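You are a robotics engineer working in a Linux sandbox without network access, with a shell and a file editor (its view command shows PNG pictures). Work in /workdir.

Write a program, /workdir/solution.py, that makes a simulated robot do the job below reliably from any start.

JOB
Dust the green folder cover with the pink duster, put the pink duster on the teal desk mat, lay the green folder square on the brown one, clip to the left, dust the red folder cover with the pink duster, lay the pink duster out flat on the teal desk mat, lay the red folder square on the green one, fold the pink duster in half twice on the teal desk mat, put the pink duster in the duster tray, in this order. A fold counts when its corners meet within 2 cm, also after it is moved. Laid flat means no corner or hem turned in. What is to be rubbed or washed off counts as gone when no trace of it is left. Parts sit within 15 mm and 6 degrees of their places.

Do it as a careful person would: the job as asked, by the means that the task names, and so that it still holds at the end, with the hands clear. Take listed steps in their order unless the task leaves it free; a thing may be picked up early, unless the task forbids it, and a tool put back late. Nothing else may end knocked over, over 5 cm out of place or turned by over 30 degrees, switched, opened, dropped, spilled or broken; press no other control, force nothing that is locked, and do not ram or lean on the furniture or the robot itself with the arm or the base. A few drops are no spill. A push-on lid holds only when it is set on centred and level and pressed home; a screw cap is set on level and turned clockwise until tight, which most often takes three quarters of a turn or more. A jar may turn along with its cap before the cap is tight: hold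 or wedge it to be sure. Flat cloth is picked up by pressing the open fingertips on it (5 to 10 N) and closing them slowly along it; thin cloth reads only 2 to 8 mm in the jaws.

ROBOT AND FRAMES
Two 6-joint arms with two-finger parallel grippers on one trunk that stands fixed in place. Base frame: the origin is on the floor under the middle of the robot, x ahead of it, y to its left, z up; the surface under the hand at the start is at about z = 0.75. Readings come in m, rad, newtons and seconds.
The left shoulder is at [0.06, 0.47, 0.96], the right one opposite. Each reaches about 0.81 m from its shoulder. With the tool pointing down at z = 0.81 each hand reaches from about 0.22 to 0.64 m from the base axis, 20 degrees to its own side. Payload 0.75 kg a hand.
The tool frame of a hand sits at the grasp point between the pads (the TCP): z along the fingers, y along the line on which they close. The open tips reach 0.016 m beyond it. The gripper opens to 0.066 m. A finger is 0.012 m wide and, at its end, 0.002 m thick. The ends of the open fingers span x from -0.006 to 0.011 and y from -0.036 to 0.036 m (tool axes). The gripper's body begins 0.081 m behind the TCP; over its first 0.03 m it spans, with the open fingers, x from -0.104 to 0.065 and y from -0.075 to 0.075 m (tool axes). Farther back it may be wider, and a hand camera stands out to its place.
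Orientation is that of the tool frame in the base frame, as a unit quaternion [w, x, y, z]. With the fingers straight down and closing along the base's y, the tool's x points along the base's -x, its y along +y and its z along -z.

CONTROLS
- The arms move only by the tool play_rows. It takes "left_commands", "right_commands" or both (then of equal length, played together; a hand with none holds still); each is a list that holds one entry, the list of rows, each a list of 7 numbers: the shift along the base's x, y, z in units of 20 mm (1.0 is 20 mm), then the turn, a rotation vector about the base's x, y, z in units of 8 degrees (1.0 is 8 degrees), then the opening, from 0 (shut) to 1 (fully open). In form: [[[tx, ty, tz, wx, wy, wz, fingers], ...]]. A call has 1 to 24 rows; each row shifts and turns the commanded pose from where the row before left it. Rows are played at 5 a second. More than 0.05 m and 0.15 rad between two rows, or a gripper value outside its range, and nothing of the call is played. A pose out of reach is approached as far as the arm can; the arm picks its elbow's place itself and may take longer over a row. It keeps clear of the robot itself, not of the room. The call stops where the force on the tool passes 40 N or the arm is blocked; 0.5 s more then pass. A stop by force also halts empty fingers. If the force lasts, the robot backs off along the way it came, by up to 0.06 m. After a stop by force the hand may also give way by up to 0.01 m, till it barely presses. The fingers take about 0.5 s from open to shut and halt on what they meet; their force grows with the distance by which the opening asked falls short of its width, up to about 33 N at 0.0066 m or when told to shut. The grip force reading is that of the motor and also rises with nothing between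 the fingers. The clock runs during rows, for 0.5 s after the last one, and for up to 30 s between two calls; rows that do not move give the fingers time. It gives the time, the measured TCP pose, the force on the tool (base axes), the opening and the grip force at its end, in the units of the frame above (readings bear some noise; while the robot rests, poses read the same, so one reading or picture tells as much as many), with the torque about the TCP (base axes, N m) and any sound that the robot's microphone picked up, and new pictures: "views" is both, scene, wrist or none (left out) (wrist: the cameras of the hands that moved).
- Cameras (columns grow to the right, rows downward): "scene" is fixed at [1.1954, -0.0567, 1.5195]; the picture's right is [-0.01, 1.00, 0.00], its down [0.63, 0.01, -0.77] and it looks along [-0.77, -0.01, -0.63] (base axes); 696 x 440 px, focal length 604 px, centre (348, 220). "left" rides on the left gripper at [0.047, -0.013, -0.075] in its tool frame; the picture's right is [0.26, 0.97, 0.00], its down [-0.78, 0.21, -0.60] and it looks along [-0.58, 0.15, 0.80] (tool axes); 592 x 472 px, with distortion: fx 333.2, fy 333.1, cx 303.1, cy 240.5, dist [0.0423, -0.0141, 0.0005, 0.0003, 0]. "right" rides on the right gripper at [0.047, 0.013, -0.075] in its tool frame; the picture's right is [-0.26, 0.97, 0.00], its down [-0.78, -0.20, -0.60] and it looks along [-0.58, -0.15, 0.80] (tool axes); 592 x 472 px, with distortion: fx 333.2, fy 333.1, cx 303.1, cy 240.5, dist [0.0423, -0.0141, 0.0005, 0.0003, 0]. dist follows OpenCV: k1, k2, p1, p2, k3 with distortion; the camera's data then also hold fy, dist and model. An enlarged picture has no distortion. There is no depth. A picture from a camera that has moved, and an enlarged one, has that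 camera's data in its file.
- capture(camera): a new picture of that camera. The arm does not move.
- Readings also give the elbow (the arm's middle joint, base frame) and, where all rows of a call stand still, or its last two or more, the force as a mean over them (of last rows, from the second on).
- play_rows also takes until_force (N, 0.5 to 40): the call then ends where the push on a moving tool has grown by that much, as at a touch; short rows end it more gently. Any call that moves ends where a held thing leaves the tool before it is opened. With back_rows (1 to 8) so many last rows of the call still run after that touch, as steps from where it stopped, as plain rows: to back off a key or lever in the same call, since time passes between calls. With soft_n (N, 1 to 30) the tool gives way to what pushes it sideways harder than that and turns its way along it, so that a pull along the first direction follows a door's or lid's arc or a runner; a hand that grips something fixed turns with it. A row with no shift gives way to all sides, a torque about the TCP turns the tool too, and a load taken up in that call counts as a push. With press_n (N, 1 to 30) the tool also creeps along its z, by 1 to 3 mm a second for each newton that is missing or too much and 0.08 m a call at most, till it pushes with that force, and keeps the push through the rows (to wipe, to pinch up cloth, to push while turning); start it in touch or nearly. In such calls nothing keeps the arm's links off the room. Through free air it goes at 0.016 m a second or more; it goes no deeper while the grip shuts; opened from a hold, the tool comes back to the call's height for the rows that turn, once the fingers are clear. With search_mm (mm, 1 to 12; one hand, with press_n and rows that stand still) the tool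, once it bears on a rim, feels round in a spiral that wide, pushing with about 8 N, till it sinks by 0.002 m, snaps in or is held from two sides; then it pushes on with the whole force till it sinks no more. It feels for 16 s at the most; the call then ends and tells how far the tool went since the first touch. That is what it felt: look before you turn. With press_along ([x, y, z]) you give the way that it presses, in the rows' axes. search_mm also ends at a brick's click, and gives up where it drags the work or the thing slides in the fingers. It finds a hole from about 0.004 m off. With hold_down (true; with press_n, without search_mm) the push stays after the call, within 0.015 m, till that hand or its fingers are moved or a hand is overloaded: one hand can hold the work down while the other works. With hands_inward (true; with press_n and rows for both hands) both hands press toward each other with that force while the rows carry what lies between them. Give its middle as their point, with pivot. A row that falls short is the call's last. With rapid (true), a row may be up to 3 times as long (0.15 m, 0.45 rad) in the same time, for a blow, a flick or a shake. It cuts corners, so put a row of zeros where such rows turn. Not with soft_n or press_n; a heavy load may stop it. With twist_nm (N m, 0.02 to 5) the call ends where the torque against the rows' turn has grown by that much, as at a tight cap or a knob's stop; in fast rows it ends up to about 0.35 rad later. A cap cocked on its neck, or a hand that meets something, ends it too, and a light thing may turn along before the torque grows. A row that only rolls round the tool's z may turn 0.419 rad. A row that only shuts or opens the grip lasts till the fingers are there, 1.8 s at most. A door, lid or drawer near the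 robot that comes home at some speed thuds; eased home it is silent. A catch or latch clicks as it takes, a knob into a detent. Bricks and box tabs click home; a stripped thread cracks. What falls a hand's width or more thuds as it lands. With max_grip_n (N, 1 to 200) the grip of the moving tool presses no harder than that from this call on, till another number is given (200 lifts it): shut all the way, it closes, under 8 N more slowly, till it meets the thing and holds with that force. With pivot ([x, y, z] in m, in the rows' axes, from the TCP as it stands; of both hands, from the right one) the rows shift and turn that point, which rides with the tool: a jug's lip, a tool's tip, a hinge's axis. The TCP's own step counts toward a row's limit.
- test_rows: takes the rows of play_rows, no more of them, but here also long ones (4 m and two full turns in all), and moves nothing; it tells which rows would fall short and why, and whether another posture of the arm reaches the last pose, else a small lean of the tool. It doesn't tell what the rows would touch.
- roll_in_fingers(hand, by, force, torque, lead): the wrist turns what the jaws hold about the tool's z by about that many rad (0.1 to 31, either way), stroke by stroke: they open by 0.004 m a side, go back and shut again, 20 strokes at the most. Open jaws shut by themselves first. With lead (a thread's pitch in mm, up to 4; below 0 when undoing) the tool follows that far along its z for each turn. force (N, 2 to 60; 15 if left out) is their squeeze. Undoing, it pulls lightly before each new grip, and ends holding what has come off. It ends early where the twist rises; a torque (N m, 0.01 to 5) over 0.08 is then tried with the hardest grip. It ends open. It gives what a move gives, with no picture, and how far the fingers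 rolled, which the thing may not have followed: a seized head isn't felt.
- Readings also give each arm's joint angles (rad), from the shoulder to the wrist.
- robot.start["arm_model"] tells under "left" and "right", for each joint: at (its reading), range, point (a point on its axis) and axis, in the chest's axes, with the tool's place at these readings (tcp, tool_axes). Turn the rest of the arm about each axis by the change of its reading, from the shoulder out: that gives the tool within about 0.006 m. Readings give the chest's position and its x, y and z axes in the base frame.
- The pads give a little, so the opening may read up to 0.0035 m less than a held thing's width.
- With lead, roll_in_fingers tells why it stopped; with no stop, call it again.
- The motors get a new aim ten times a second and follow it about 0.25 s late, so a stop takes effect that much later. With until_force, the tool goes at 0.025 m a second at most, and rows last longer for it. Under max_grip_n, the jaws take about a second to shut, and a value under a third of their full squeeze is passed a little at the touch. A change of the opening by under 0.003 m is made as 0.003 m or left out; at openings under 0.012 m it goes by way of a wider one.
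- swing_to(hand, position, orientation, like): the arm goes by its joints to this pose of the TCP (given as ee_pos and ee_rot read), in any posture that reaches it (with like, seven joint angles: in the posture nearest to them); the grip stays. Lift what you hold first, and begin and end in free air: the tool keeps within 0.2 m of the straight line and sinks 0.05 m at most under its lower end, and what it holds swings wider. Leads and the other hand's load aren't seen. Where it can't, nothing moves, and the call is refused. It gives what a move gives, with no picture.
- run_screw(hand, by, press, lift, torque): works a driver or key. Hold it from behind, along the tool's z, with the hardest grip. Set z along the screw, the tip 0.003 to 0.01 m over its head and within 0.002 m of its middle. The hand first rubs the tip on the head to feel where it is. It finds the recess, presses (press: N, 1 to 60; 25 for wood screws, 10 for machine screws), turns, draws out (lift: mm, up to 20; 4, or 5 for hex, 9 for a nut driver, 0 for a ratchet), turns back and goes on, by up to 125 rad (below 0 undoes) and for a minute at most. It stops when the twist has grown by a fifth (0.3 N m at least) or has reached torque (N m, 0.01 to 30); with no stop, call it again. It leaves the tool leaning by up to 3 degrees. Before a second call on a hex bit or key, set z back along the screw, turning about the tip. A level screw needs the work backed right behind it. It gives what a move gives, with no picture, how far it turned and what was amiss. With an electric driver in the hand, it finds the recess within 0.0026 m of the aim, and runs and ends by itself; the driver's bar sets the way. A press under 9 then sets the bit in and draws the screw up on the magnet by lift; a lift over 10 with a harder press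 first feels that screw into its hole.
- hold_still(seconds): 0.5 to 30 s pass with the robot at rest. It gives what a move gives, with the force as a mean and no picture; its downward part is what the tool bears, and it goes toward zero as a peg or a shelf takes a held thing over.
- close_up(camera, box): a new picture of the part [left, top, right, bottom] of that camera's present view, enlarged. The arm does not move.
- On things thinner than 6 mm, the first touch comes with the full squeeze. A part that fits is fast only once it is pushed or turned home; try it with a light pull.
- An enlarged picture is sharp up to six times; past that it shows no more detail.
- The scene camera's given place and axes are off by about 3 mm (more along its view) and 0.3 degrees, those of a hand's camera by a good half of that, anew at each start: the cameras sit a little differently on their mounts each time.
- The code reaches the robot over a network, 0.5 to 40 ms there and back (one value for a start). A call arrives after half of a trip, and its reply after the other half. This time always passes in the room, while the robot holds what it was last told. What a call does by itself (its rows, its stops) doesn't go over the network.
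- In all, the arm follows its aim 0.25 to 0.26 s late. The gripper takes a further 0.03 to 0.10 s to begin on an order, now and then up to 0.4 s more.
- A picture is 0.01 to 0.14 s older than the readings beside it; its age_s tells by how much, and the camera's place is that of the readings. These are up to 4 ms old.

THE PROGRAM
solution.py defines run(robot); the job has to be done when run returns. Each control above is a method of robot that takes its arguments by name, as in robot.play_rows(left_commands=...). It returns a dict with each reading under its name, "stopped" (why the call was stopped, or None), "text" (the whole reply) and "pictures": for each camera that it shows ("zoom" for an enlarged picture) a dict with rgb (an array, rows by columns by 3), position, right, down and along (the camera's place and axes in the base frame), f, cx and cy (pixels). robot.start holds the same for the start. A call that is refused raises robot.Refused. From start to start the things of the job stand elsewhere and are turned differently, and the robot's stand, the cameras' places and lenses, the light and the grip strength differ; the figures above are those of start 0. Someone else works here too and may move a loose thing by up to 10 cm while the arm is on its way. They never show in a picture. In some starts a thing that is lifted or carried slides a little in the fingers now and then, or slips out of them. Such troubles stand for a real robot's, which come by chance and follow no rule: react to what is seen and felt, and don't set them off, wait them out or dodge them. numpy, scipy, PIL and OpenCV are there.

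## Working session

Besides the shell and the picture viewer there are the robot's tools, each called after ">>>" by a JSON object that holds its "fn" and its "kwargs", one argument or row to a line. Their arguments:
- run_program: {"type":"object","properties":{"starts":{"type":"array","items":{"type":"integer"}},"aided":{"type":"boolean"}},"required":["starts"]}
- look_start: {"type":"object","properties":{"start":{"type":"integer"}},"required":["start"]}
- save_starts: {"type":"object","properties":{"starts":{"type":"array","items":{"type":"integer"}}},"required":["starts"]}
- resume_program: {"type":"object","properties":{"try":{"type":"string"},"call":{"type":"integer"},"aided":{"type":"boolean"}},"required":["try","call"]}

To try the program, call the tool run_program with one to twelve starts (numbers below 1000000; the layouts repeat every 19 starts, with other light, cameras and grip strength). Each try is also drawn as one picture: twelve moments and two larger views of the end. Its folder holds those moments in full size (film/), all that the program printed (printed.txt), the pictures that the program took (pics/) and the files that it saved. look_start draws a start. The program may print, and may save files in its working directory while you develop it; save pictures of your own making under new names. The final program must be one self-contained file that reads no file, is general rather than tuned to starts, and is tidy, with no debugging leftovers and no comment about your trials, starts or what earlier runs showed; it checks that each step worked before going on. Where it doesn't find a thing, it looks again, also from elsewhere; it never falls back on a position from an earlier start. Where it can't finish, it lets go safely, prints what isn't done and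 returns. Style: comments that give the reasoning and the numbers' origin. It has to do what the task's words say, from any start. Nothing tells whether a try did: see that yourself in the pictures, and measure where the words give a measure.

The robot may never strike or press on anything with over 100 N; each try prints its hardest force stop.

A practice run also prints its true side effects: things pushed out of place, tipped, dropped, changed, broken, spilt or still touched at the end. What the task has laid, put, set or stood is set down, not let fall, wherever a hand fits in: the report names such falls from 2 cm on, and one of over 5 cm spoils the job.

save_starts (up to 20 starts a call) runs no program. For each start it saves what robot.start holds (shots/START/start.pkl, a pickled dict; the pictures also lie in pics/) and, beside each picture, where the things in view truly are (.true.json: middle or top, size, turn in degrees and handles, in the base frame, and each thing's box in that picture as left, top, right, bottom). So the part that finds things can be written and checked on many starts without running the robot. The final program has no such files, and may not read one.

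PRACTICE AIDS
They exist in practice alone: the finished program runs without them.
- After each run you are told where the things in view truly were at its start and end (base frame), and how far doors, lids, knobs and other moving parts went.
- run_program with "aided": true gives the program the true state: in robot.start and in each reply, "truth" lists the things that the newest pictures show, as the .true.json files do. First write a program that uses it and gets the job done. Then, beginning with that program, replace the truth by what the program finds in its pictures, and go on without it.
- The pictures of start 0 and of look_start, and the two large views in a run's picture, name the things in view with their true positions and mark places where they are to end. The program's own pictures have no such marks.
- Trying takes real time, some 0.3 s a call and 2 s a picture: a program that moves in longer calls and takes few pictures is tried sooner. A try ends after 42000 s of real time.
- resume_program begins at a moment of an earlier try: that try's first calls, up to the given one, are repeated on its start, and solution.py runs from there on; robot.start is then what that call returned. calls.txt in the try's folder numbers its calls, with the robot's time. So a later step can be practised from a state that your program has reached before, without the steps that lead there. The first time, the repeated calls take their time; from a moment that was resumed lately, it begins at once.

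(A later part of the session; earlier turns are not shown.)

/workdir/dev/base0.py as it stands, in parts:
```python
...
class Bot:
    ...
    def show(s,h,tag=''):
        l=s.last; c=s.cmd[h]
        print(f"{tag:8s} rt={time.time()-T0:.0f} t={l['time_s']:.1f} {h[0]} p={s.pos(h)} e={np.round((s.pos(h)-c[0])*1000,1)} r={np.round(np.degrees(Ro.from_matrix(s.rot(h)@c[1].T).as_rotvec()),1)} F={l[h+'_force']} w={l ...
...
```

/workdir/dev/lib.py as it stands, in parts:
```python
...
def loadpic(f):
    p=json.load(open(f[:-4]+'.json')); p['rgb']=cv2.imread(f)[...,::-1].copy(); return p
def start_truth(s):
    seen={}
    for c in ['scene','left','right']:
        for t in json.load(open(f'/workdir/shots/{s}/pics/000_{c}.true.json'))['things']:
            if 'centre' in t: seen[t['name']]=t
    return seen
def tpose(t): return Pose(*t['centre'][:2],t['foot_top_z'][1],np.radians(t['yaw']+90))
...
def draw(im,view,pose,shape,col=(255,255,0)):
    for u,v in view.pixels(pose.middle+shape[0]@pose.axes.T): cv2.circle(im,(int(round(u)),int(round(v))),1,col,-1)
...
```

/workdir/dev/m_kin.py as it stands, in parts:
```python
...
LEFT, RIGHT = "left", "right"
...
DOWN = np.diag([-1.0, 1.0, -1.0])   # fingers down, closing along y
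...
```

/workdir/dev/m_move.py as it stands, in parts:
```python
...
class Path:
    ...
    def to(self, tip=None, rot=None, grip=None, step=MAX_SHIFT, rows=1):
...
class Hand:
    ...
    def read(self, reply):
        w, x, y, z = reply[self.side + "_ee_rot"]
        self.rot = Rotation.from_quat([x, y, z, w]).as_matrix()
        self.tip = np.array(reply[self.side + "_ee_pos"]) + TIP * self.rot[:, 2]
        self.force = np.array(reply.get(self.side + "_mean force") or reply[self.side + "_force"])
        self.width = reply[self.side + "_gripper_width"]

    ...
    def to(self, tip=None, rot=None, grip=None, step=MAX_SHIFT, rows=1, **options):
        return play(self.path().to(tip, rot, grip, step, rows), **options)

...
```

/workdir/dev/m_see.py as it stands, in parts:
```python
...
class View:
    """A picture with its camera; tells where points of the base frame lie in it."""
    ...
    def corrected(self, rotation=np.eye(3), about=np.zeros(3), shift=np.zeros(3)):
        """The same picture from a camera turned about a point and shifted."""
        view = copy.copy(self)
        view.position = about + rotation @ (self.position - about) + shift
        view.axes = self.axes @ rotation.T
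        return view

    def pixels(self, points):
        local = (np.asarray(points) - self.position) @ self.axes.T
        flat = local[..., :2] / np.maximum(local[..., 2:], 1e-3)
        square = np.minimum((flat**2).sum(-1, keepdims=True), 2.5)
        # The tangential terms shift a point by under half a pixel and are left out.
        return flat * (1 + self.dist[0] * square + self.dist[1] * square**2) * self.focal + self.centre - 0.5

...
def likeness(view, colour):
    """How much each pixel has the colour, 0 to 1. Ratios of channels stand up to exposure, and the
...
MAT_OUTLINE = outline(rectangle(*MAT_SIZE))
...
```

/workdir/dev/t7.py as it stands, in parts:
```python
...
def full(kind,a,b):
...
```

View /workdir/tmp/a.png

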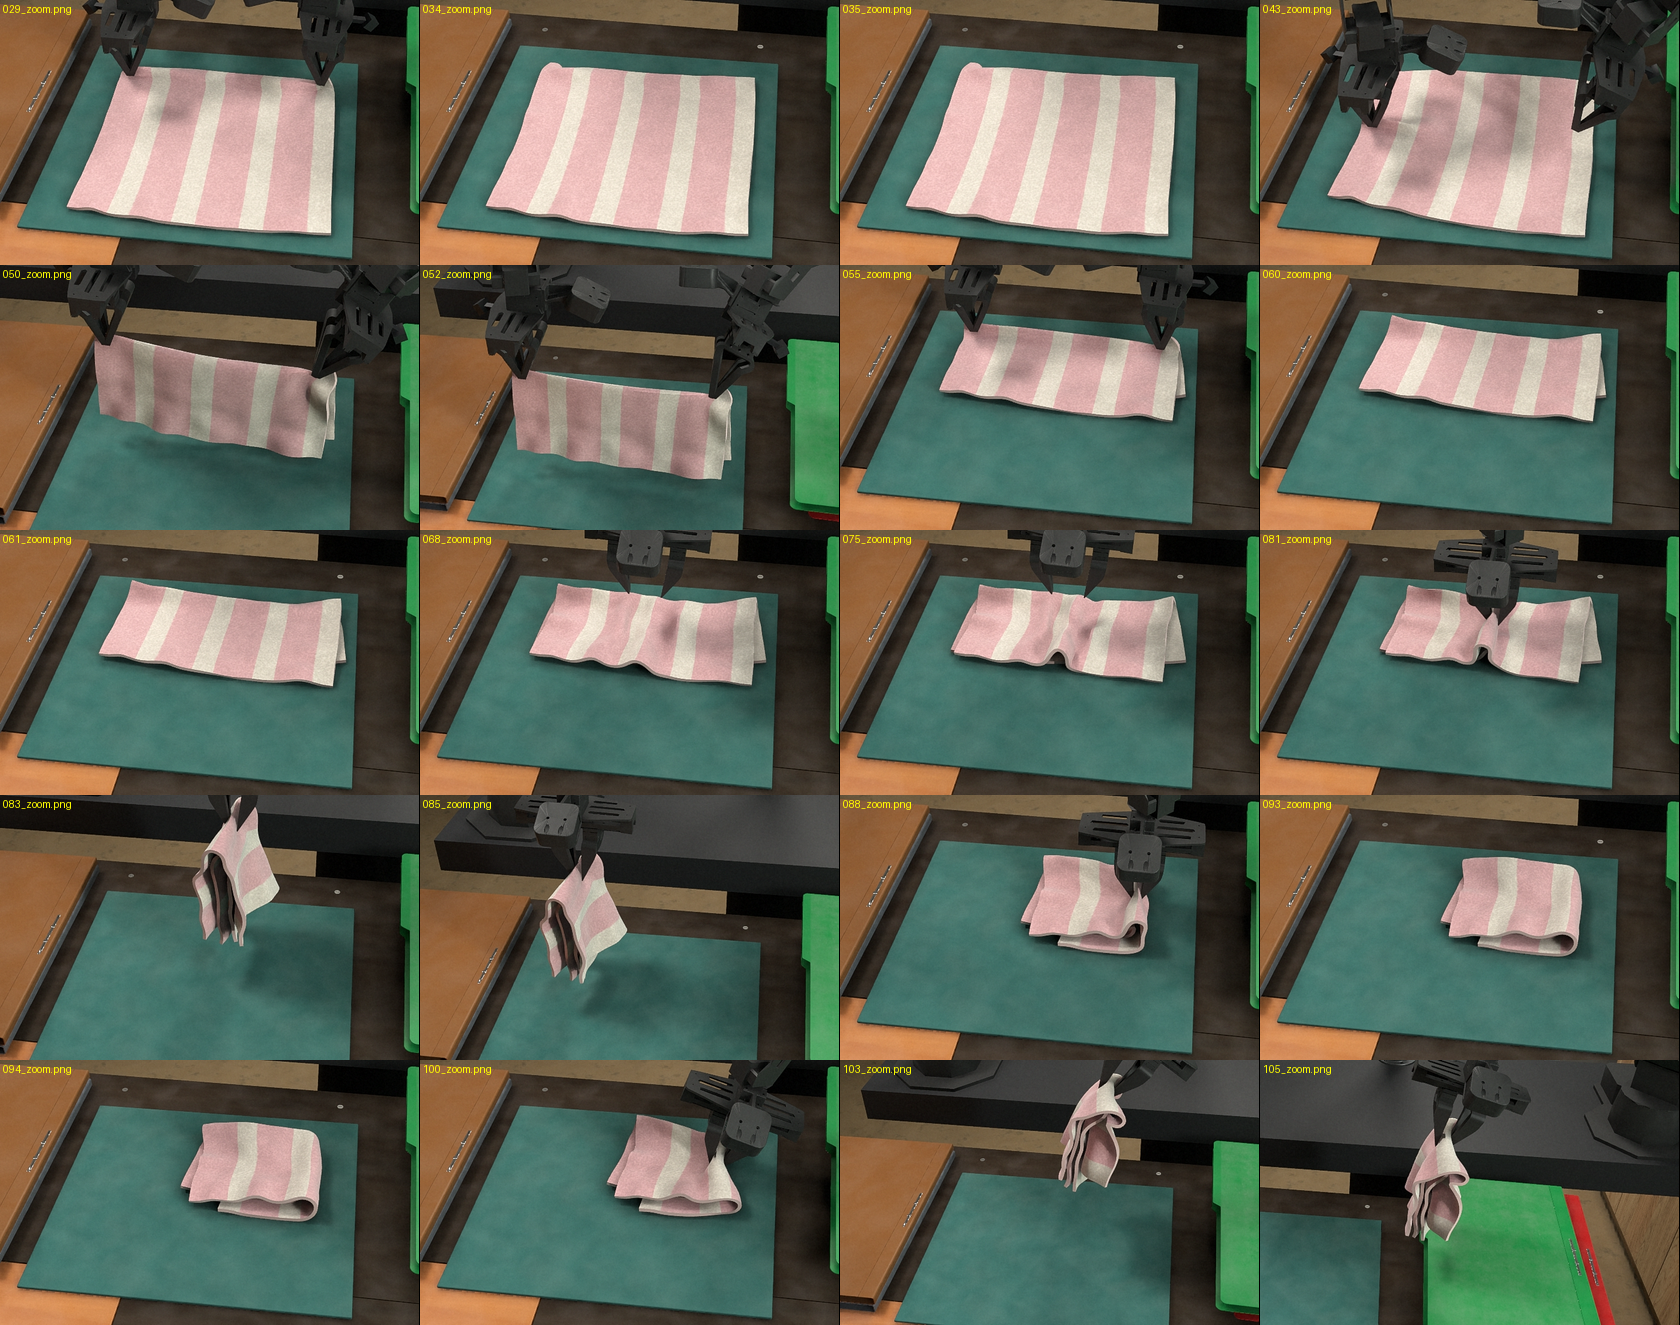

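```bash
mkdir -p /workdir/dev/toy; cd /workdir; cat > dev/toy/sim.py <<'E'
# My own rough cloth + gripper model (dev only), parameters guessed from what the robot's pictures show.
import numpy as np, mujoco, cv2, time
from scipy.spatial.transform import Rotation as Ro
np.set_printoptions(precision=1,suppress=True,linewidth=200)
X,Y,Z=np.eye(3); DOWN=np.diag([-1.,1,-1])
def vec(*v): return np.array(v,float)
def unit(v): return np.asarray(v,float)/np.linalg.norm(v)
def turn(a,t): return Ro.from_rotvec(np.asarray(a,float)*t).as_matrix()
def pointing(yaw=0,lean=0,toward=0):
    a=np.radians(toward); return turn(vec(np.sin(a),-np.cos(a),0),np.radians(lean))@turn(Z,np.radians(yaw))@DOWN
def mm(v): return np.round(np.asarray(v)*1000).astype(int).tolist()
def hand(n,pos,mu):
    f=''
    for s,k in((1,'a'),(-1,'b')):
        f+=f'''<body name="{n}{k}" gravcomp="1"><joint name="{n}{k}" type="slide" axis="0 {s} 0" range="-0.002 0.033" damping="40" armature="0.2"/>
        <geom type="mesh" mesh="f{k}" mass="0.03" friction="{mu} .005 .0001" contype="2" conaffinity="1" solref="0.006 1" solimp="0.9 0.99 0.002"/></body>'''
    return f'''<body name="{n}m" mocap="true" pos="{pos}" quat="0 0 1 0"/><body name="{n}" pos="{pos}" quat="0 0 1 0" gravcomp="1"><freejoint/><inertial pos="0 0 -0.03" mass="1" diaginertia=".02 .02 .02"/>{f}</body>'''
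class Sim:
    def __init__(s,nx=13,ny=14,young=3e4,mass=.03,mu_c=.6,mu_m=.8,mu_f=1.5,dt=.002,lx=.27,ly=.297,thick=.002):
        fv=lambda g:' '.join(f'{x} {g*y} {z}' for x,y,z in[(-.006,0,0),(.006,0,0),(-.006,.002,0),(.006,.002,0),(-.014,0,-.07),(.014,0,-.07),(-.014,.016,-.07),(.014,.016,-.07)])
        xml=f'''<mujoco><option timestep="{dt}" solver="CG" iterations="60" tolerance="1e-7" integrator="implicitfast" cone="elliptic" impratio="5" jacobian="sparse"/><size memory="200M"/>
        <asset><mesh name="fa" vertex="{fv(1)}"/><mesh name="fb" vertex="{fv(-1)}"/></asset>
        <worldbody><geom type="plane" size="2 2 .1" friction="{mu_m} .005 .0001" solref="0.006 1"/>
        {hand('L','0 .3 .3',mu_f)}{hand('R','0 -.3 .3',mu_f)}
        <flexcomp name="c" type="grid" count="{nx} {ny} 1" spacing="{lx/(nx-1)} {ly/(ny-1)} .02" pos="0 0 .0031" dim="2" radius=".003" mass="{mass}">
        <edge equality="true" solref="0.005 1" solimp=".95 .99 .001"/><contact selfcollide="auto" internal="false" friction="{mu_c} .005 .0001" solref="0.005 1" solimp=".95 .99 .001"/>
        <elasticity young="{young}" poisson="0" thickness="{thick}" elastic2d="bend" damping="0.002"/></flexcomp></worldbody>
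        <equality><joint joint1="La" joint2="Lb" solref=".005 1"/><joint joint1="Ra" joint2="Rb" solref=".005 1"/></equality>
        <actuator>{''.join(f'<position joint="{j}" kp="5000" forcerange="-16 16"/>' for j in('La','Lb','Ra','Rb'))}</actuator></mujoco>'''
        s.m=mujoco.MjModel.from_xml_string(xml); s.d=mujoco.MjData(s.m); s.nx,s.ny=nx,ny
        s.m.dof_damping[16:]=mass/(nx*ny)*3
        s.aim={'L':[vec(0,.3,.3),DOWN,.066],'R':[vec(0,-.3,.3),DOWN,.066]}; s.press={}; s.frames=[]
        s.b={h:s.m.body(h).id for h in'LR'}; s.adr={'L':0,'R':8}; s.tri=s.m.flex_elem.reshape(-1,3)
        mujoco.mj_forward(s.m,s.d)
    def verts(s): return s.d.flexvert_xpos.copy()
    def corners(s): v=s.verts().reshape(s.nx,s.ny,3); return np.array([v[0,-1],v[0,0],v[-1,0],v[-1,-1]])
    def tip(s,h): return s.d.xpos[s.b[h]].copy()
    def rot(s,h): return s.d.xmat[s.b[h]].reshape(3,3).copy()
    def width(s,h): return s.d.joint(h+'a').qpos[0]+s.d.joint(h+'b').qpos[0]
    def put(s,h,tip,rot,w):
        a=0 if h=='L' else 9; q=Ro.from_matrix(rot).as_quat(); s.d.qpos[a:a+3]=tip; s.d.qpos[a+3:a+7]=q[[3,0,1,2]]; s.d.qpos[a+7:a+9]=w/2
        s.d.qvel[s.adr[h]:s.adr[h]+8]=0; s.aim[h]=[np.array(tip,float),rot,w]; mujoco.mj_forward(s.m,s.d)
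    def go(s,T,press=None,**to):
        """to: L=(tip,rot,w), None entries keep."""
        a0={h:list(v) for h,v in s.aim.items()}; a1={h:[v[i] if h not in to or len(to[h])<=i or to[h][i] is None else to[h][i] for i in range(3)] for h,v in s.aim.items()}
        rv={h:Ro.from_matrix(a1[h][1]@a0[h][1].T).as_rotvec() for h in'LR'}; n=max(1,int(T/s.m.opt.timestep/2)); d=s.d; t=np.zeros(3); q=np.zeros(4); qi=np.zeros(4); qe=np.zeros(4)
        Q={}
        for h in'LR':
            R=Ro.from_rotvec(np.outer(np.arange(1,n+1)/n,rv[h]))*Ro.from_matrix(a0[h][1]); Q[h]=R.as_quat()[:,[3,0,1,2]].copy()
        for i in range(n):
            k=(i+1)/n
            for j,h in enumerate('LR'):
                b=s.b[h]; ad=s.adr[h]; p=a0[h][0]+k*(a1[h][0]-a0[h][0])
                F=1500*(p-d.xpos[b])-70*d.qvel[ad:ad+3]
                if press is not None and h in to: F[2]=-press-100*d.qvel[ad+2]
                mujoco.mju_negQuat(qi,d.xquat[b]); mujoco.mju_mulQuat(qe,qi,Q[h][i]); mujoco.mju_quat2Vel(t,qe,1)
                d.qfrc_applied[ad:ad+3]=F; d.qfrc_applied[ad+3:ad+6]=25*t-1.2*d.qvel[ad+3:ad+6]
                d.ctrl[2*j:2*j+2]=(a0[h][2]+k*(a1[h][2]-a0[h][2]))/2
            mujoco.mj_step(s.m,d,2)
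        s.aim=a1
        if press is not None:
            for h in to: s.aim[h][0]=vec(*s.aim[h][0][:2],s.tip(h)[2])
    def save(s): return (s.d.qpos.copy(),s.d.qvel.copy(),{h:list(v) for h,v in s.aim.items()})
    def load(s,st): s.d.qpos[:]=st[0]; s.d.qvel[:]=st[1]; s.aim={h:list(v) for h,v in st[2].items()}; mujoco.mj_forward(s.m,s.d)
    def snap(s,tag='',az=-50,el=30,c=None,scale=800,size=(330,240),quiet=False):
        v=s.verts(); c=v.mean(0) if c is None else c
        a,e=np.radians([az,el]); back=vec(np.cos(a)*np.cos(e),np.sin(a)*np.cos(e),np.sin(e)); r=unit(np.cross(Z,back)); u=np.cross(back,r)
        P=lambda p:np.stack([size[0]/2+scale*(p-c)@r,size[1]/2-scale*(p-c)@u],-1)
        im=np.full((size[1],size[0],3),(110,115,50),'u1'); T=[]
        for t in s.tri:
            p=v[t]; n=unit(np.cross(p[1]-p[0],p[2]-p[0])); up=n@back>0; sh=.55+.45*abs(n@unit(back+Z+.4*r))
            T.append((p.mean(0)@back,p,vec(190,170,250)*sh if up else vec(220,240,245)*sh))
        for h in'LR':
            R=s.rot(h); w=s.width(h)/2
            for g in(1,-1):
                for z0 in np.arange(0,.07,.01):
                    hw=lambda z:.006+z*.114
                    p=s.tip(h)+np.array([(-hw(z0),g*w,-z0),(hw(z0),g*w,-z0),(hw(z0+.01),g*w,-z0-.01),(-hw(z0+.01),g*w,-z0-.01)])@R.T; T.append((p.mean(0)@back,p,vec(40,40,40)))
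        for _,p,col in sorted(T,key=lambda x:x[0]):
            q=np.round(P(p)*16).astype(np.int32); cv2.fillConvexPoly(im,q,col.tolist(),cv2.LINE_AA,4); cv2.polylines(im,[q],True,(col*.85).tolist(),1,cv2.LINE_AA,4)
        for p,col in zip(P(s.corners()),((0,0,255),(0,255,0),(255,0,0),(0,255,255))): cv2.circle(im,tuple(np.round(p).astype(int).tolist()),2,col,-1)
        cv2.putText(im,tag,(3,12),0,.4,(255,255,255)); s.frames.append(im)
        if not quiet: print(tag,str(mm(s.corners())).replace(', ',' '),'top',mm(v[:,2].max()+.003),'w',mm([s.width('L'),s.width('R')]),flush=True)
    def sheet(s,f='/workdir/tmp/a.png',cols=5):
        h,w=s.frames[0].shape[:2]; W=np.zeros((h*((len(s.frames)+cols-1)//cols),w*cols,3),'u1')
        for n,i in enumerate(s.frames): W[n//cols*h:n//cols*h+h,n%cols*w:n%cols*w+w]=i
        cv2.imwrite(f,W)
E
cat > dev/toy/a.py <<'E'
from sim import *
import sys
t=time.time(); s=Sim(young=float(sys.argv[1])); s.go(.2); s.snap('start')
RL,RR=pointing(-90),pointing(90)
s.put('L',vec(0,.13,.012),RL,.066); s.put('R',vec(0,-.13,.012),RR,.066)
s.go(.4,press=7,L=(),R=()); print(mm(s.tip('L')),time.time()-t)
s.go(.5,press=7,L=(None,None,0),R=(None,None,0)); s.go(.2,press=7,L=(),R=()); s.snap('pinch')
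def both(T,x,z): s.go(T,L=(vec(x,.13,z),),R=(vec(x,-.13,z),))
both(1,0,.15); s.snap('lift')
n=.1
for x,z in[(n+.015,n),(.46*n+.015,.69*n),(.18*n+.012,.37*n),(.04*n+.008,.145*n),(0,0)]: both(.4,x-.15,z+.014)
s.snap('laid'); s.go(.3,L=(None,None,.03),R=(None,None,.03)); both(.6,-.15,.1); s.snap('fold1',az=-90,el=10)
print(time.time()-t,s.d.time); s.sheet()
E
cd dev/toy; timeout 500 python a.py 3e4
```

```text
start [[-135 148 3] [-135 -148 3] [135 -148 3] [135 148 3]] top 6 w [66, 66]
[0, 130, 0] 0.6599829196929932
pinch [[-114 143 3] [-101 -156 3] [113 -148 3] [114 150 3]] top 31 w [3, 3]
lift [[-19 127 37] [-124 -87 3] [141 -66 3] [27 186 60]] top 168 w [1, 0]
laid [[-125 74 3] [-123 -97 3] [117 -29 3] [-80 163 3]] top 65 w [0, 0]
fold1 [[-124 74 3] [-123 -98 3] [117 -28 3] [-79 163 3]] top 64 w [30, 30]
5.324402093887329 5.199999999999649
```

```bash
cd /workdir/dev/toy; sed -i 's/contype="2" conaffinity="1" solref="0.006 1" solimp="0.9 0.99 0.002"/contype="2" conaffinity="1" priority="2" solref="0.004 1" solimp="0.98 0.999 0.002"/; s/friction="{mu_m} .005 .0001" solref="0.006 1"/friction="{mu_m} .005 .0001" priority="1" solref="0.004 1" solimp=".98 .999 .002"/; s/forcerange="-16 16"/forcerange="-10 10"/' sim.py; timeout 500 python a.py 3e4
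```

```text
start [[-135 149 3] [-135 -149 3] [135 -149 3] [135 148 4]] top 11 w [66, 66]
[0, 130, 674] 1.1636631488800049
pinch [[134849 50000 421610] [134825 50985 421306] [135162 51769 421862] [135217 50566 422155]] top 422169 w [0, 0]
lift [[143474 53942 445314] [143344 53832 445020] [143336 54113 444898] [143458 54224 445194]] top 445317 w [0, 0]
laid [[143875 54031 440082] [143776 54101 439810] [143829 54361 439858] [143925 54292 440130]] top 440133 w [0, 0]
fold1 [[143880 54042 437154] [143778 54088 436879] [143824 54352 436907] [143923 54306 437183]] top 437186 w [30, 30]
3.0871834754943848 5.199999999999649
```

View /workdir/tmp/a.png

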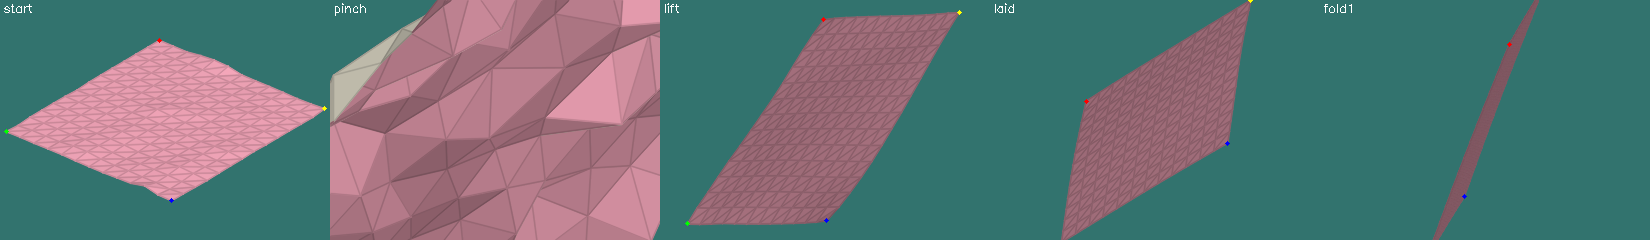

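```bash
cd /workdir/dev/toy; sed -i 's/solref="0.004 1" solimp="0.98 0.999 0.002"/solref="0.005 1" solimp="0.95 0.995 0.002"/; s/solref="0.004 1" solimp=".98 .999 .002"/solref="0.005 1" solimp=".95 .99 .002"/; s/solver="CG" iterations="60"/solver="{solver}" iterations="100"/; s/thick=.002):/thick=.002,solver="CG",cone="pyramidal"):/; s/cone="elliptic" impratio="5"/cone="{cone}" impratio="2"/' sim.py; sed -i 's/Sim(young=float(sys.argv\[1\]))/Sim(young=float(sys.argv[1]),mass=float(sys.argv[2]),solver=sys.argv[3],cone=sys.argv[4])/' a.py; (timeout 250 python a.py 1e5 .2 Newton elliptic > /tmp/o1 &) ; timeout 250 python a.py 1e5 .2 CG pyramidal; sleep 20; cat /tmp/o1
```

```text
start [[-135 148 3] [-135 -149 3] [135 -148 3] [135 148 3]] top 6 w [66, 66]
[0, 130, 0] 0.6976852416992188
pinch [[-115 147 3] [-114 -151 3] [114 -147 3] [114 149 3]] top 36 w [9, 9]
lift [[5 134 21] [-5 -142 23] [7 -114 30] [81 145 49]] top 160 w [2, 8]
laid [[-16 143 3] [-35 -154 2] [4 -175 3] [104 88 3]] top 31 w [0, 0]
fold1 [[-16 143 3] [-36 -154 2] [13 -192 3] [103 91 3]] top 28 w [30, 30]
6.891129016876221 5.199999999999649
start [[-135 148 3] [-135 -149 2] [135 -148 3] [135 149 3]] top 6 w [66, 66]
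[0, 130, 0] 4.136770009994507
pinch [[-115 148 3] [-115 -151 3] [115 -145 3] [101 153 3]] top 36 w [9, 9]
lift [[8 137 28] [-43 -154 32] [-12 -138 30] [20 150 25]] top 162 w [7, 8]
```

View /workdir/tmp/a.png

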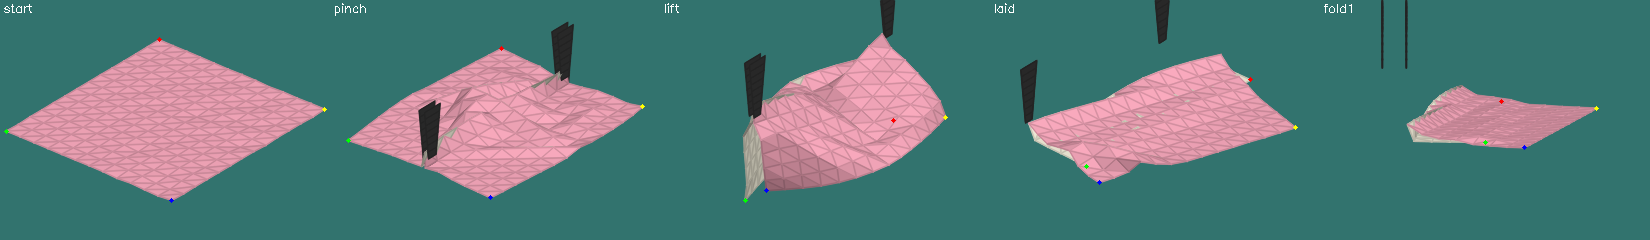

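```bash
cd /workdir; rm -rf dev/toy; python - <<'E'
exec(open('dev/lib.py').read())
ims=[]
for s in (0,8):
    T=start_truth(s); mat=tpose(T['teal desk mat'])
    for f in sorted(glob.glob(f'runs/009_start{s}/pics/*left.png'))[1:7]:
        p=loadpic(f); v=View(p); im=p['rgb'].copy(); draw(im,v,mat,MAT_OUTLINE); ims.append(im)
sheet(ims,6,k=.5)
print(json.load(open(f[:-4]+'.json')))
E
```

```text
{'position': [0.3923, 0.0916, 0.8757], 'right': [0.9643, 0.2646, -0.0119], 'down': [0.218, -0.7672, 0.6033], 'along': [0.1505, -0.5843, -0.7975], 'f': 333.2, 'cx': 303.1, 'cy': 240.5, 'fy': 333.1, 'dist': [0.0423, -0.0141, 0.0005, 0.0003, 0], 'model': 'radial', 'age_s': 0.054}
```

View /workdir/tmp/a.png

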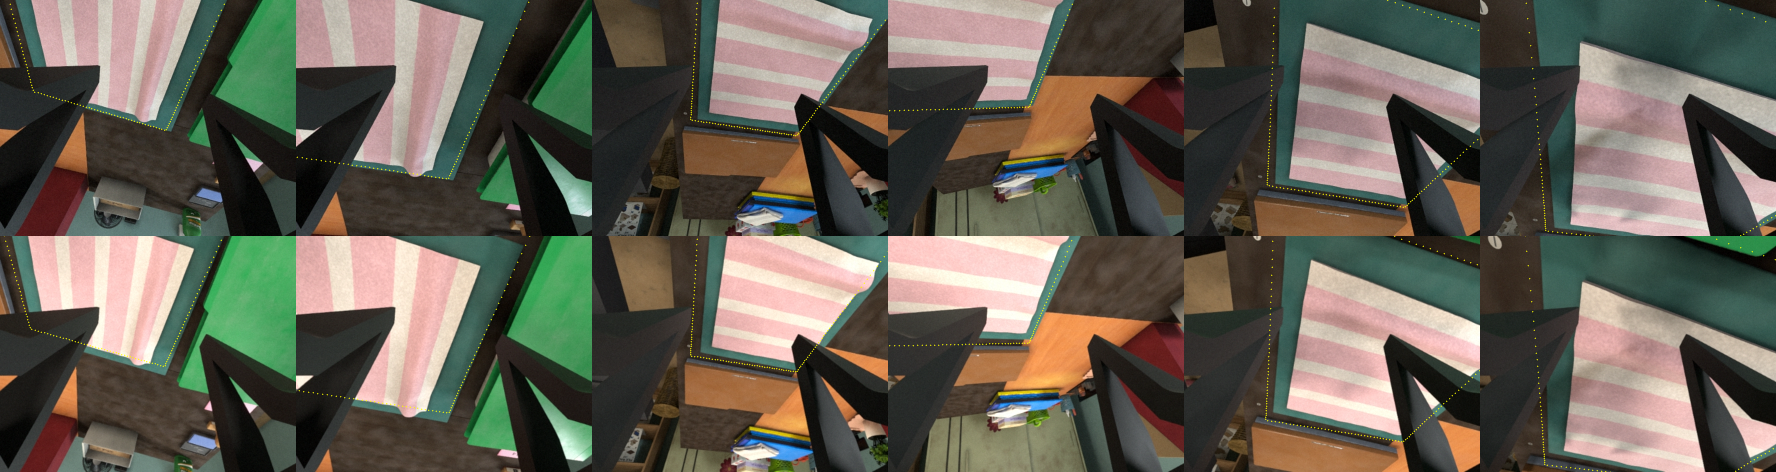

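```bash
cd /workdir; cat > dev/cal1.py <<'E'
exec(open('/workdir/dev/lib.py').read())
MOUNT={LEFT:(vec(.047,-.013,-.075),np.array([[.26,.97,0],[-.78,.21,-.6],[-.58,.15,.8]])),RIGHT:(vec(.047,.013,-.075),np.array([[-.26,.97,0],[-.78,-.2,-.6],[-.58,-.15,.8]]))}
def finger_mask(side):
    m=np.zeros((472,592),'u1')
    for poly in ([(0,285),(190,192),(205,225),(155,472),(0,472)],[(405,128),(592,135),(592,472),(580,472),(405,170)]):
        p=np.array(poly)
        if side==LEFT: p[:,0]=606-p[:,0]; p[p[:,0]==14,0]=0
        cv2.fillPoly(m,[p.astype(np.int32)],1)
    return cv2.dilate(m,np.ones((25,25),'u1'))>0
def fit_view(view,image,points,normals,tcp,sig=(.003,.06)):
    x=np.zeros(6)
    def cam(x): return view.corrected(turn(x[3:],1),tcp,x[:3])
    for reach in (45,30,16,8,5,4):
        v=cam(x); uv=v.pixels(points); t=v.pixels(points+1e-3*np.cross(Z,normals))-uv
        n=np.stack([t[:,1],-t[:,0]],1); n/=np.linalg.norm(n,axis=1,keepdims=True)+1e-12; n*=np.sign((n*(v.pixels(points+1e-3*normals)-uv)).sum(1))[:,None]
        s=np.arange(-reach-3,reach+3.1,1.); q=uv[:,None]+s[None,:,None]*n[:,None]
        prof=ndimage.map_coordinates(image,[q[...,1],q[...,0]],order=1,cval=np.nan)
        g=np.nan_to_num(prof[:,:-6]+prof[:,1:-5]+prof[:,2:-4]-prof[:,4:-2]-prof[:,5:-1]-prof[:,6:])/3; s=s[3:-3]
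        k=(g-.002*np.abs(s)).argmax(1); ok=(g[np.arange(len(k)),k]>.45)&((points-v.position)@v.axes[2]>.03)
        w=np.where(np.abs(s-s[k][:,None])<=2,np.maximum(g-.3,0),0); off=(w*s).sum(1)/(w.sum(1)+1e-9)
        tgt=uv+off[:,None]*n
        def res(x): return np.r_[((cam(x).pixels(points[ok])-tgt[ok])*n[ok]).sum(1)*.5,x[:3]/sig[0],x[3:]/sig[1]]
        r=optimize.least_squares(res,x,loss='soft_l1' if reach>10 else 'cauchy',f_scale=1,x_scale=[.003]*3+[.02]*3); x=r.x
    cov=np.linalg.inv(r.jac.T@r.jac)
    return x,cam(x),ok.sum(),np.median(np.abs(r.fun[:-6]))*2,np.sqrt(np.diag(cov))
if __name__=='__main__':
  ims=[]
  for s in map(int,sys.argv[1:]):
    T=start_truth(s); mat=tpose(T['teal desk mat'])
    for side in (LEFT,RIGHT):
      for f in sorted(glob.glob(f'runs/009_start{s}/pics/*{side}.png'))[1:13]:
        p=loadpic(f); v=View(p); pos,ax=MOUNT[side]; u,_,vt=np.linalg.svd(v.axes.T@ax); rot=u@vt; tcp=v.position-rot@pos
        if tcp[2]<.79 and len(ims)>0 and lastz<.81: continue
        lastz=tcp[2]
        im=likeness(v,'teal'); im[finger_mask(side)]=np.nan
        x,c,n,e,sd=fit_view(v,im,mat.middle+MAT_OUTLINE[0]@mat.axes.T,MAT_OUTLINE[1]@mat.axes.T,tcp)
        print(s,f[-13:-4],np.round(tcp*1000),'yaw %4.0f'%np.degrees(np.arctan2(-rot[0,1],rot[1,1])),'d',x[:3]*1000,'rot',np.degrees(x[3:]),'tool',np.degrees(x[3:]@rot),n,'%.2f'%e,np.degrees(sd[3:]))
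        o=p['rgb'].copy(); draw(o,c,mat,MAT_OUTLINE); ims.append(o)
  sheet(ims[:24],6,k=.45)
E
python dev/cal1.py 0 8 16
```

```text
0 /003_left [ 399.   28. 1024.] yaw   -0 d [-0.1  0.9  3.9] rot [-1.   0.4 -2.3] tool [1.2 0.7 2.1] 79 0.12 [0.5 0.4 0.2]
0 /006_left [399.  27. 895.] yaw   -0 d [0.1 1.6 0.7] rot [-0.9  0.4 -2.2] tool [0.9 0.4 2.2] 60 0.12 [0.5 0.6 0.3]
0 /009_left [ 396.   24. 1023.] yaw  -90 d [-1.7  0.6  5.4] rot [-0.5  0.7 -2.4] tool [ 1.  -0.7  2.2] 82 0.13 [0.3 0.5 0.2]
0 /011_left [543.  30. 969.] yaw  -87 d [-1.1  0.1 -0.8] rot [-0.4 -0.2 -1.5] tool [ 0.2 -0.9  1.3] 50 0.23 [0.5 0.7 0.4]
0 /026_left [407.  43. 886.] yaw  -90 d [-2.5  0.7  1. ] rot [-1.   1.2 -1.8] tool [ 1.2 -1.   1.8] 78 0.16 [0.6 0.3 0.2]
0 /027_left [406.  44. 800.] yaw  -90 d [-3.5 -0.1  1.2] rot [-1.   0.7 -1.5] tool [ 0.7 -1.   1.5] 47 0.17 [0.6 0.8 0.3]
0 /046_left [504.  47. 871.] yaw  -93 d [-4.   0.5  4.4] rot [-0.6 -0.1 -1.2] tool [ 0.2 -0.6  1.2] 51 0.16 [0.3 0.4 0.4]
0 /047_left [504.  48. 786.] yaw  -93 d [-0.  -0.1  0.4] rot [-1.6 -0.  -1.7] tool [ 0.3 -1.5  1.7] 14 0.26 [0.6 0.3 0.6]
0 015_right [ 399. -199. 1030.] yaw   -0 d [-0.1  4.1 -0.5] rot [-0.9 -3.6  0.4] tool [ 0.9 -3.6 -0.4] 61 0.21 [1.1 0.5 0.3]
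0 017_right [ 398. -200.  905.] yaw   -1 d [ 0.   3.8 -0.6] rot [-1.  -3.3  1.3] tool [ 1.  -3.3 -1.4] 64 0.23 [0.6 0.6 0.3]
0 020_right [ 399. -196. 1027.] yaw   90 d [0.2 6.  6.6] rot [-0.9 -2.4  0.2] tool [ 2.4  0.9 -0.1] 113 0.21 [0.3 0.4 0.2]
0 022_right [ 546. -199.  977.] yaw   90 d [2.3 0.2 8.3] rot [ 0.2 -2.9  0.3] tool [ 2.9 -0.2 -0.4] 74 0.19 [0.5 0.6 0.3]
0 026_right [ 405. -218.  893.] yaw   89 d [-0.2  4.3  3.8] rot [-0.5 -2.1  0.8] tool [ 2.1  0.5 -0.8] 81 0.13 [0.4 0.3 0.2]
0 027_right [ 405. -219.  809.] yaw   89 d [-2.6  4.8  0.6] rot [ 0.2 -2.2  1.1] tool [ 2.2 -0.1 -1.1] 57 0.14 [0.5 0.4 0.3]
0 046_right [ 490. -220.  878.] yaw   86 d [0.4 5.2 2.1] rot [-1.  -2.1  0.8] tool [ 2.2  0.8 -0.8] 71 0.11 [0.3 0.3 0.3]
0 047_right [ 491. -219.  794.] yaw   86 d [ 0.2  4.1 -0.2] rot [-0.1 -2.2  1.3] tool [ 2.2 -0.  -1.3] 12 0.15 [0.7 0.7 0.8]
8 /003_left [ 397.   29. 1024.] yaw   -0 d [-0.8  4.6  6.7] rot [-1.8  3.9 -0.8] tool [1.8 4.  0.2] 79 0.15 [0.8 0.5 0.3]
8 /006_left [398.  28. 896.] yaw   -0 d [-0.6  2.5  8.2] rot [-1.7  4.3  0.5] tool [ 1.7  4.3 -0.5] 63 0.21 [0.6 0.9 0.4]
8 /009_left [ 396.   25. 1025.] yaw  -90 d [-1.2  4.1  7.1] rot [-1.6  3.5 -1.1] tool [ 3.6 -1.6  0.5] 90 0.15 [0.9 0.4 0.2]
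8 /011_left [542.  32. 971.] yaw  -87 d [-0.9  0.  -0.5] rot [-2.4  2.2  0.4] tool [ 1.8 -2.  -1.9] 48 0.31 [0.4 0.7 0.4]
8 /026_left [406.  43. 886.] yaw  -90 d [-3.   9.   1.6] rot [-3.1  3.6  0.5] tool [ 3.6 -3.1 -0.5] 82 0.10 [0.7 0.3 0.2]
8 /027_left [405.  44. 801.] yaw  -90 d [-2.1  7.2  3. ] rot [-2.6  3.5  1.3] tool [ 3.5 -2.6 -1.4] 58 0.15 [1.  0.4 0.4]
8 /046_left [505.  50. 868.] yaw  -91 d [-3.3  0.8  7.9] rot [-2.4  2.5  1.2] tool [ 2.1 -2.4 -1.8] 53 0.17 [0.3 0.5 0.4]
8 /047_left [504.  50. 783.] yaw  -92 d [-0.7  4.9 -0.1] rot [-3.4  0.8  0.8] tool [ 0.5 -3.4 -0.9] 24 0.15 [0.6 1.3 0.5]
8 015_right [ 398. -197. 1030.] yaw   -0 d [-0.2  2.4 -0.6] rot [-0.2 -0.1  0.9] tool [ 0.2 -0.1 -0.9] 64 0.17 [0.8 0.5 0.3]
8 017_right [ 397. -198.  905.] yaw   -0 d [-0.   0.6 -0.2] rot [-0.3 -0.4  0.8] tool [ 0.3 -0.4 -0.8] 64 0.18 [0.5 0.5 0.3]
8 020_right [ 399. -194. 1027.] yaw   90 d [-4.2  0.6  2.8] rot [ 0.3 -0.1  0.9] tool [ 0.1 -0.2 -0.9] 103 0.22 [0.3 0.6 0.2]
8 022_right [ 545. -195.  978.] yaw   90 d [-0.2  0.1  4.5] rot [0.3 0.2 1.1] tool [-0.2 -0.3 -1.1] 85 0.11 [0.4 0.4 0.2]
8 026_right [ 405. -218.  893.] yaw   89 d [-1.9 -0.5  3.5] rot [0.4 0.3 0.6] tool [-0.3 -0.4 -0.6] 84 0.09 [0.4 0.3 0.2]
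8 027_right [ 405. -218.  809.] yaw   89 d [-2.7 -1.1  1.8] rot [0.6 0.2 0.4] tool [-0.2 -0.5 -0.4] 59 0.10 [0.7 0.4 0.3]
8 046_right [ 501. -215.  880.] yaw   88 d [-1.9 -0.2  4.6] rot [0.2 0.3 0.6] tool [-0.3 -0.2 -0.6] 73 0.11 [0.2 0.3 0.2]
8 047_right [ 500. -215.  795.] yaw   87 d [-0.2 -2.   0.2] rot [0.9 0.2 0.5] tool [-0.2 -0.9 -0.5] 23 0.16 [0.6 0.5 0.6]
16 /003_left [ 377.   26. 1023.] yaw   -0 d [ 0.5 -2.6 -1.7] rot [ 1.3 -4.7  0.4] tool [-1.4 -4.7  0. ] 66 0.12 [0.7 0.5 0.3]
16 /006_left [377.  25. 897.] yaw   -0 d [ 0.  -5.9 -0.5] rot [ 1.9 -4.4 -1.1] tool [-2.  -4.4  1. ] 58 0.11 [0.6 0.6 0.3]
16 /009_left [ 378.   23. 1023.] yaw  -90 d [-0.9 -0.3 -0.5] rot [ 1.5 -4.8  0.4] tool [-4.8  1.6  0.1] 82 0.13 [0.3 0.3 0.2]
16 /011_left [526.  28. 970.] yaw  -87 d [-1.4  0.3 -1.4] rot [ 1.9 -4.2 -0.1] tool [-3.8  1.6  2. ] 51 0.31 [0.5 0.8 0.4]
16 /026_left [387.  39. 884.] yaw  -89 d [-0.8 -4.7 -1.6] rot [ 2.3 -4.8 -1.5] tool [-4.8  2.3  1.6] 76 0.15 [0.3 0.3 0.2]
16 /027_left [386.  41. 800.] yaw  -89 d [ 1.3 -4.1 -0.7] rot [-0.5 -3.2 -1.1] tool [-3.1 -0.5  1.2] 27 0.12 [3.1 2.9 1.6]
16 /046_left [491.  41. 878.] yaw  -91 d [-1.   0.2 -5.4] rot [ 2.5 -4.5 -0.8] tool [-4.2  2.5  1.8] 54 0.17 [0.5 0.4 0.5]
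16 /047_left [488.  42. 793.] yaw  -91 d [-0.4  0.  -1. ] rot [ 3.5 -4.7 -2. ] tool [-4.2  3.6  2.7] 19 0.27 [0.6 0.4 0.6]
16 015_right [ 379. -201. 1035.] yaw   -0 d [-0.5  8.8 11.3] rot [ 2.4 -0.3  3.4] tool [-2.4 -0.2 -3.4] 79 0.20 [0.9 0.5 0.3]
16 017_right [ 379. -203.  907.] yaw   -0 d [ 0.1  4.5 -0.4] rot [ 2.3 -1.7  3.2] tool [-2.3 -1.7 -3.2] 62 0.21 [0.5 0.6 0.3]
16 020_right [ 379. -198. 1029.] yaw   89 d [-1.3  1.9  9.8] rot [ 3.3 -0.4  3.6] tool [ 0.4 -3.1 -3.8] 90 0.18 [0.5 0.5 0.2]
16 022_right [ 527. -199.  981.] yaw   90 d [0.8 0.7 5.7] rot [ 3.3 -0.8  4.1] tool [ 0.8 -3.2 -4.3] 79 0.15 [0.4 0.4 0.2]
16 026_right [ 388. -220.  895.] yaw   90 d [-2.2  5.1  5.9] rot [ 2.9 -1.1  2.9] tool [ 1.  -2.8 -3. ] 72 0.15 [0.4 0.4 0.2]
16 027_right [ 388. -221.  812.] yaw   90 d [-3.8  4.7  0.9] rot [ 3.4 -1.4  2.2] tool [ 1.3 -3.3 -2.4] 67 0.15 [0.6 0.2 0.3]
16 029_right [ 387. -219.  776.] yaw   90 d [-1.4  0.   0.9] rot [3.1 1.1 2. ] tool [-1.1 -3.  -2.1] 32 0.09 [0.7 2.8 0.4]
16 046_right [ 484. -223.  878.] yaw   88 d [-0.3  4.5  6.1] rot [ 2.7 -1.2  3.1] tool [ 1.1 -2.6 -3.2] 67 0.13 [0.5 0.3 0.4]
16 047_right [ 483. -224.  793.] yaw   88 d [0.5 4.1 0.8] rot [ 3.3 -1.5  2.9] tool [ 1.4 -3.3 -3. ] 42 0.23 [0.5 0.3 0.5]
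```

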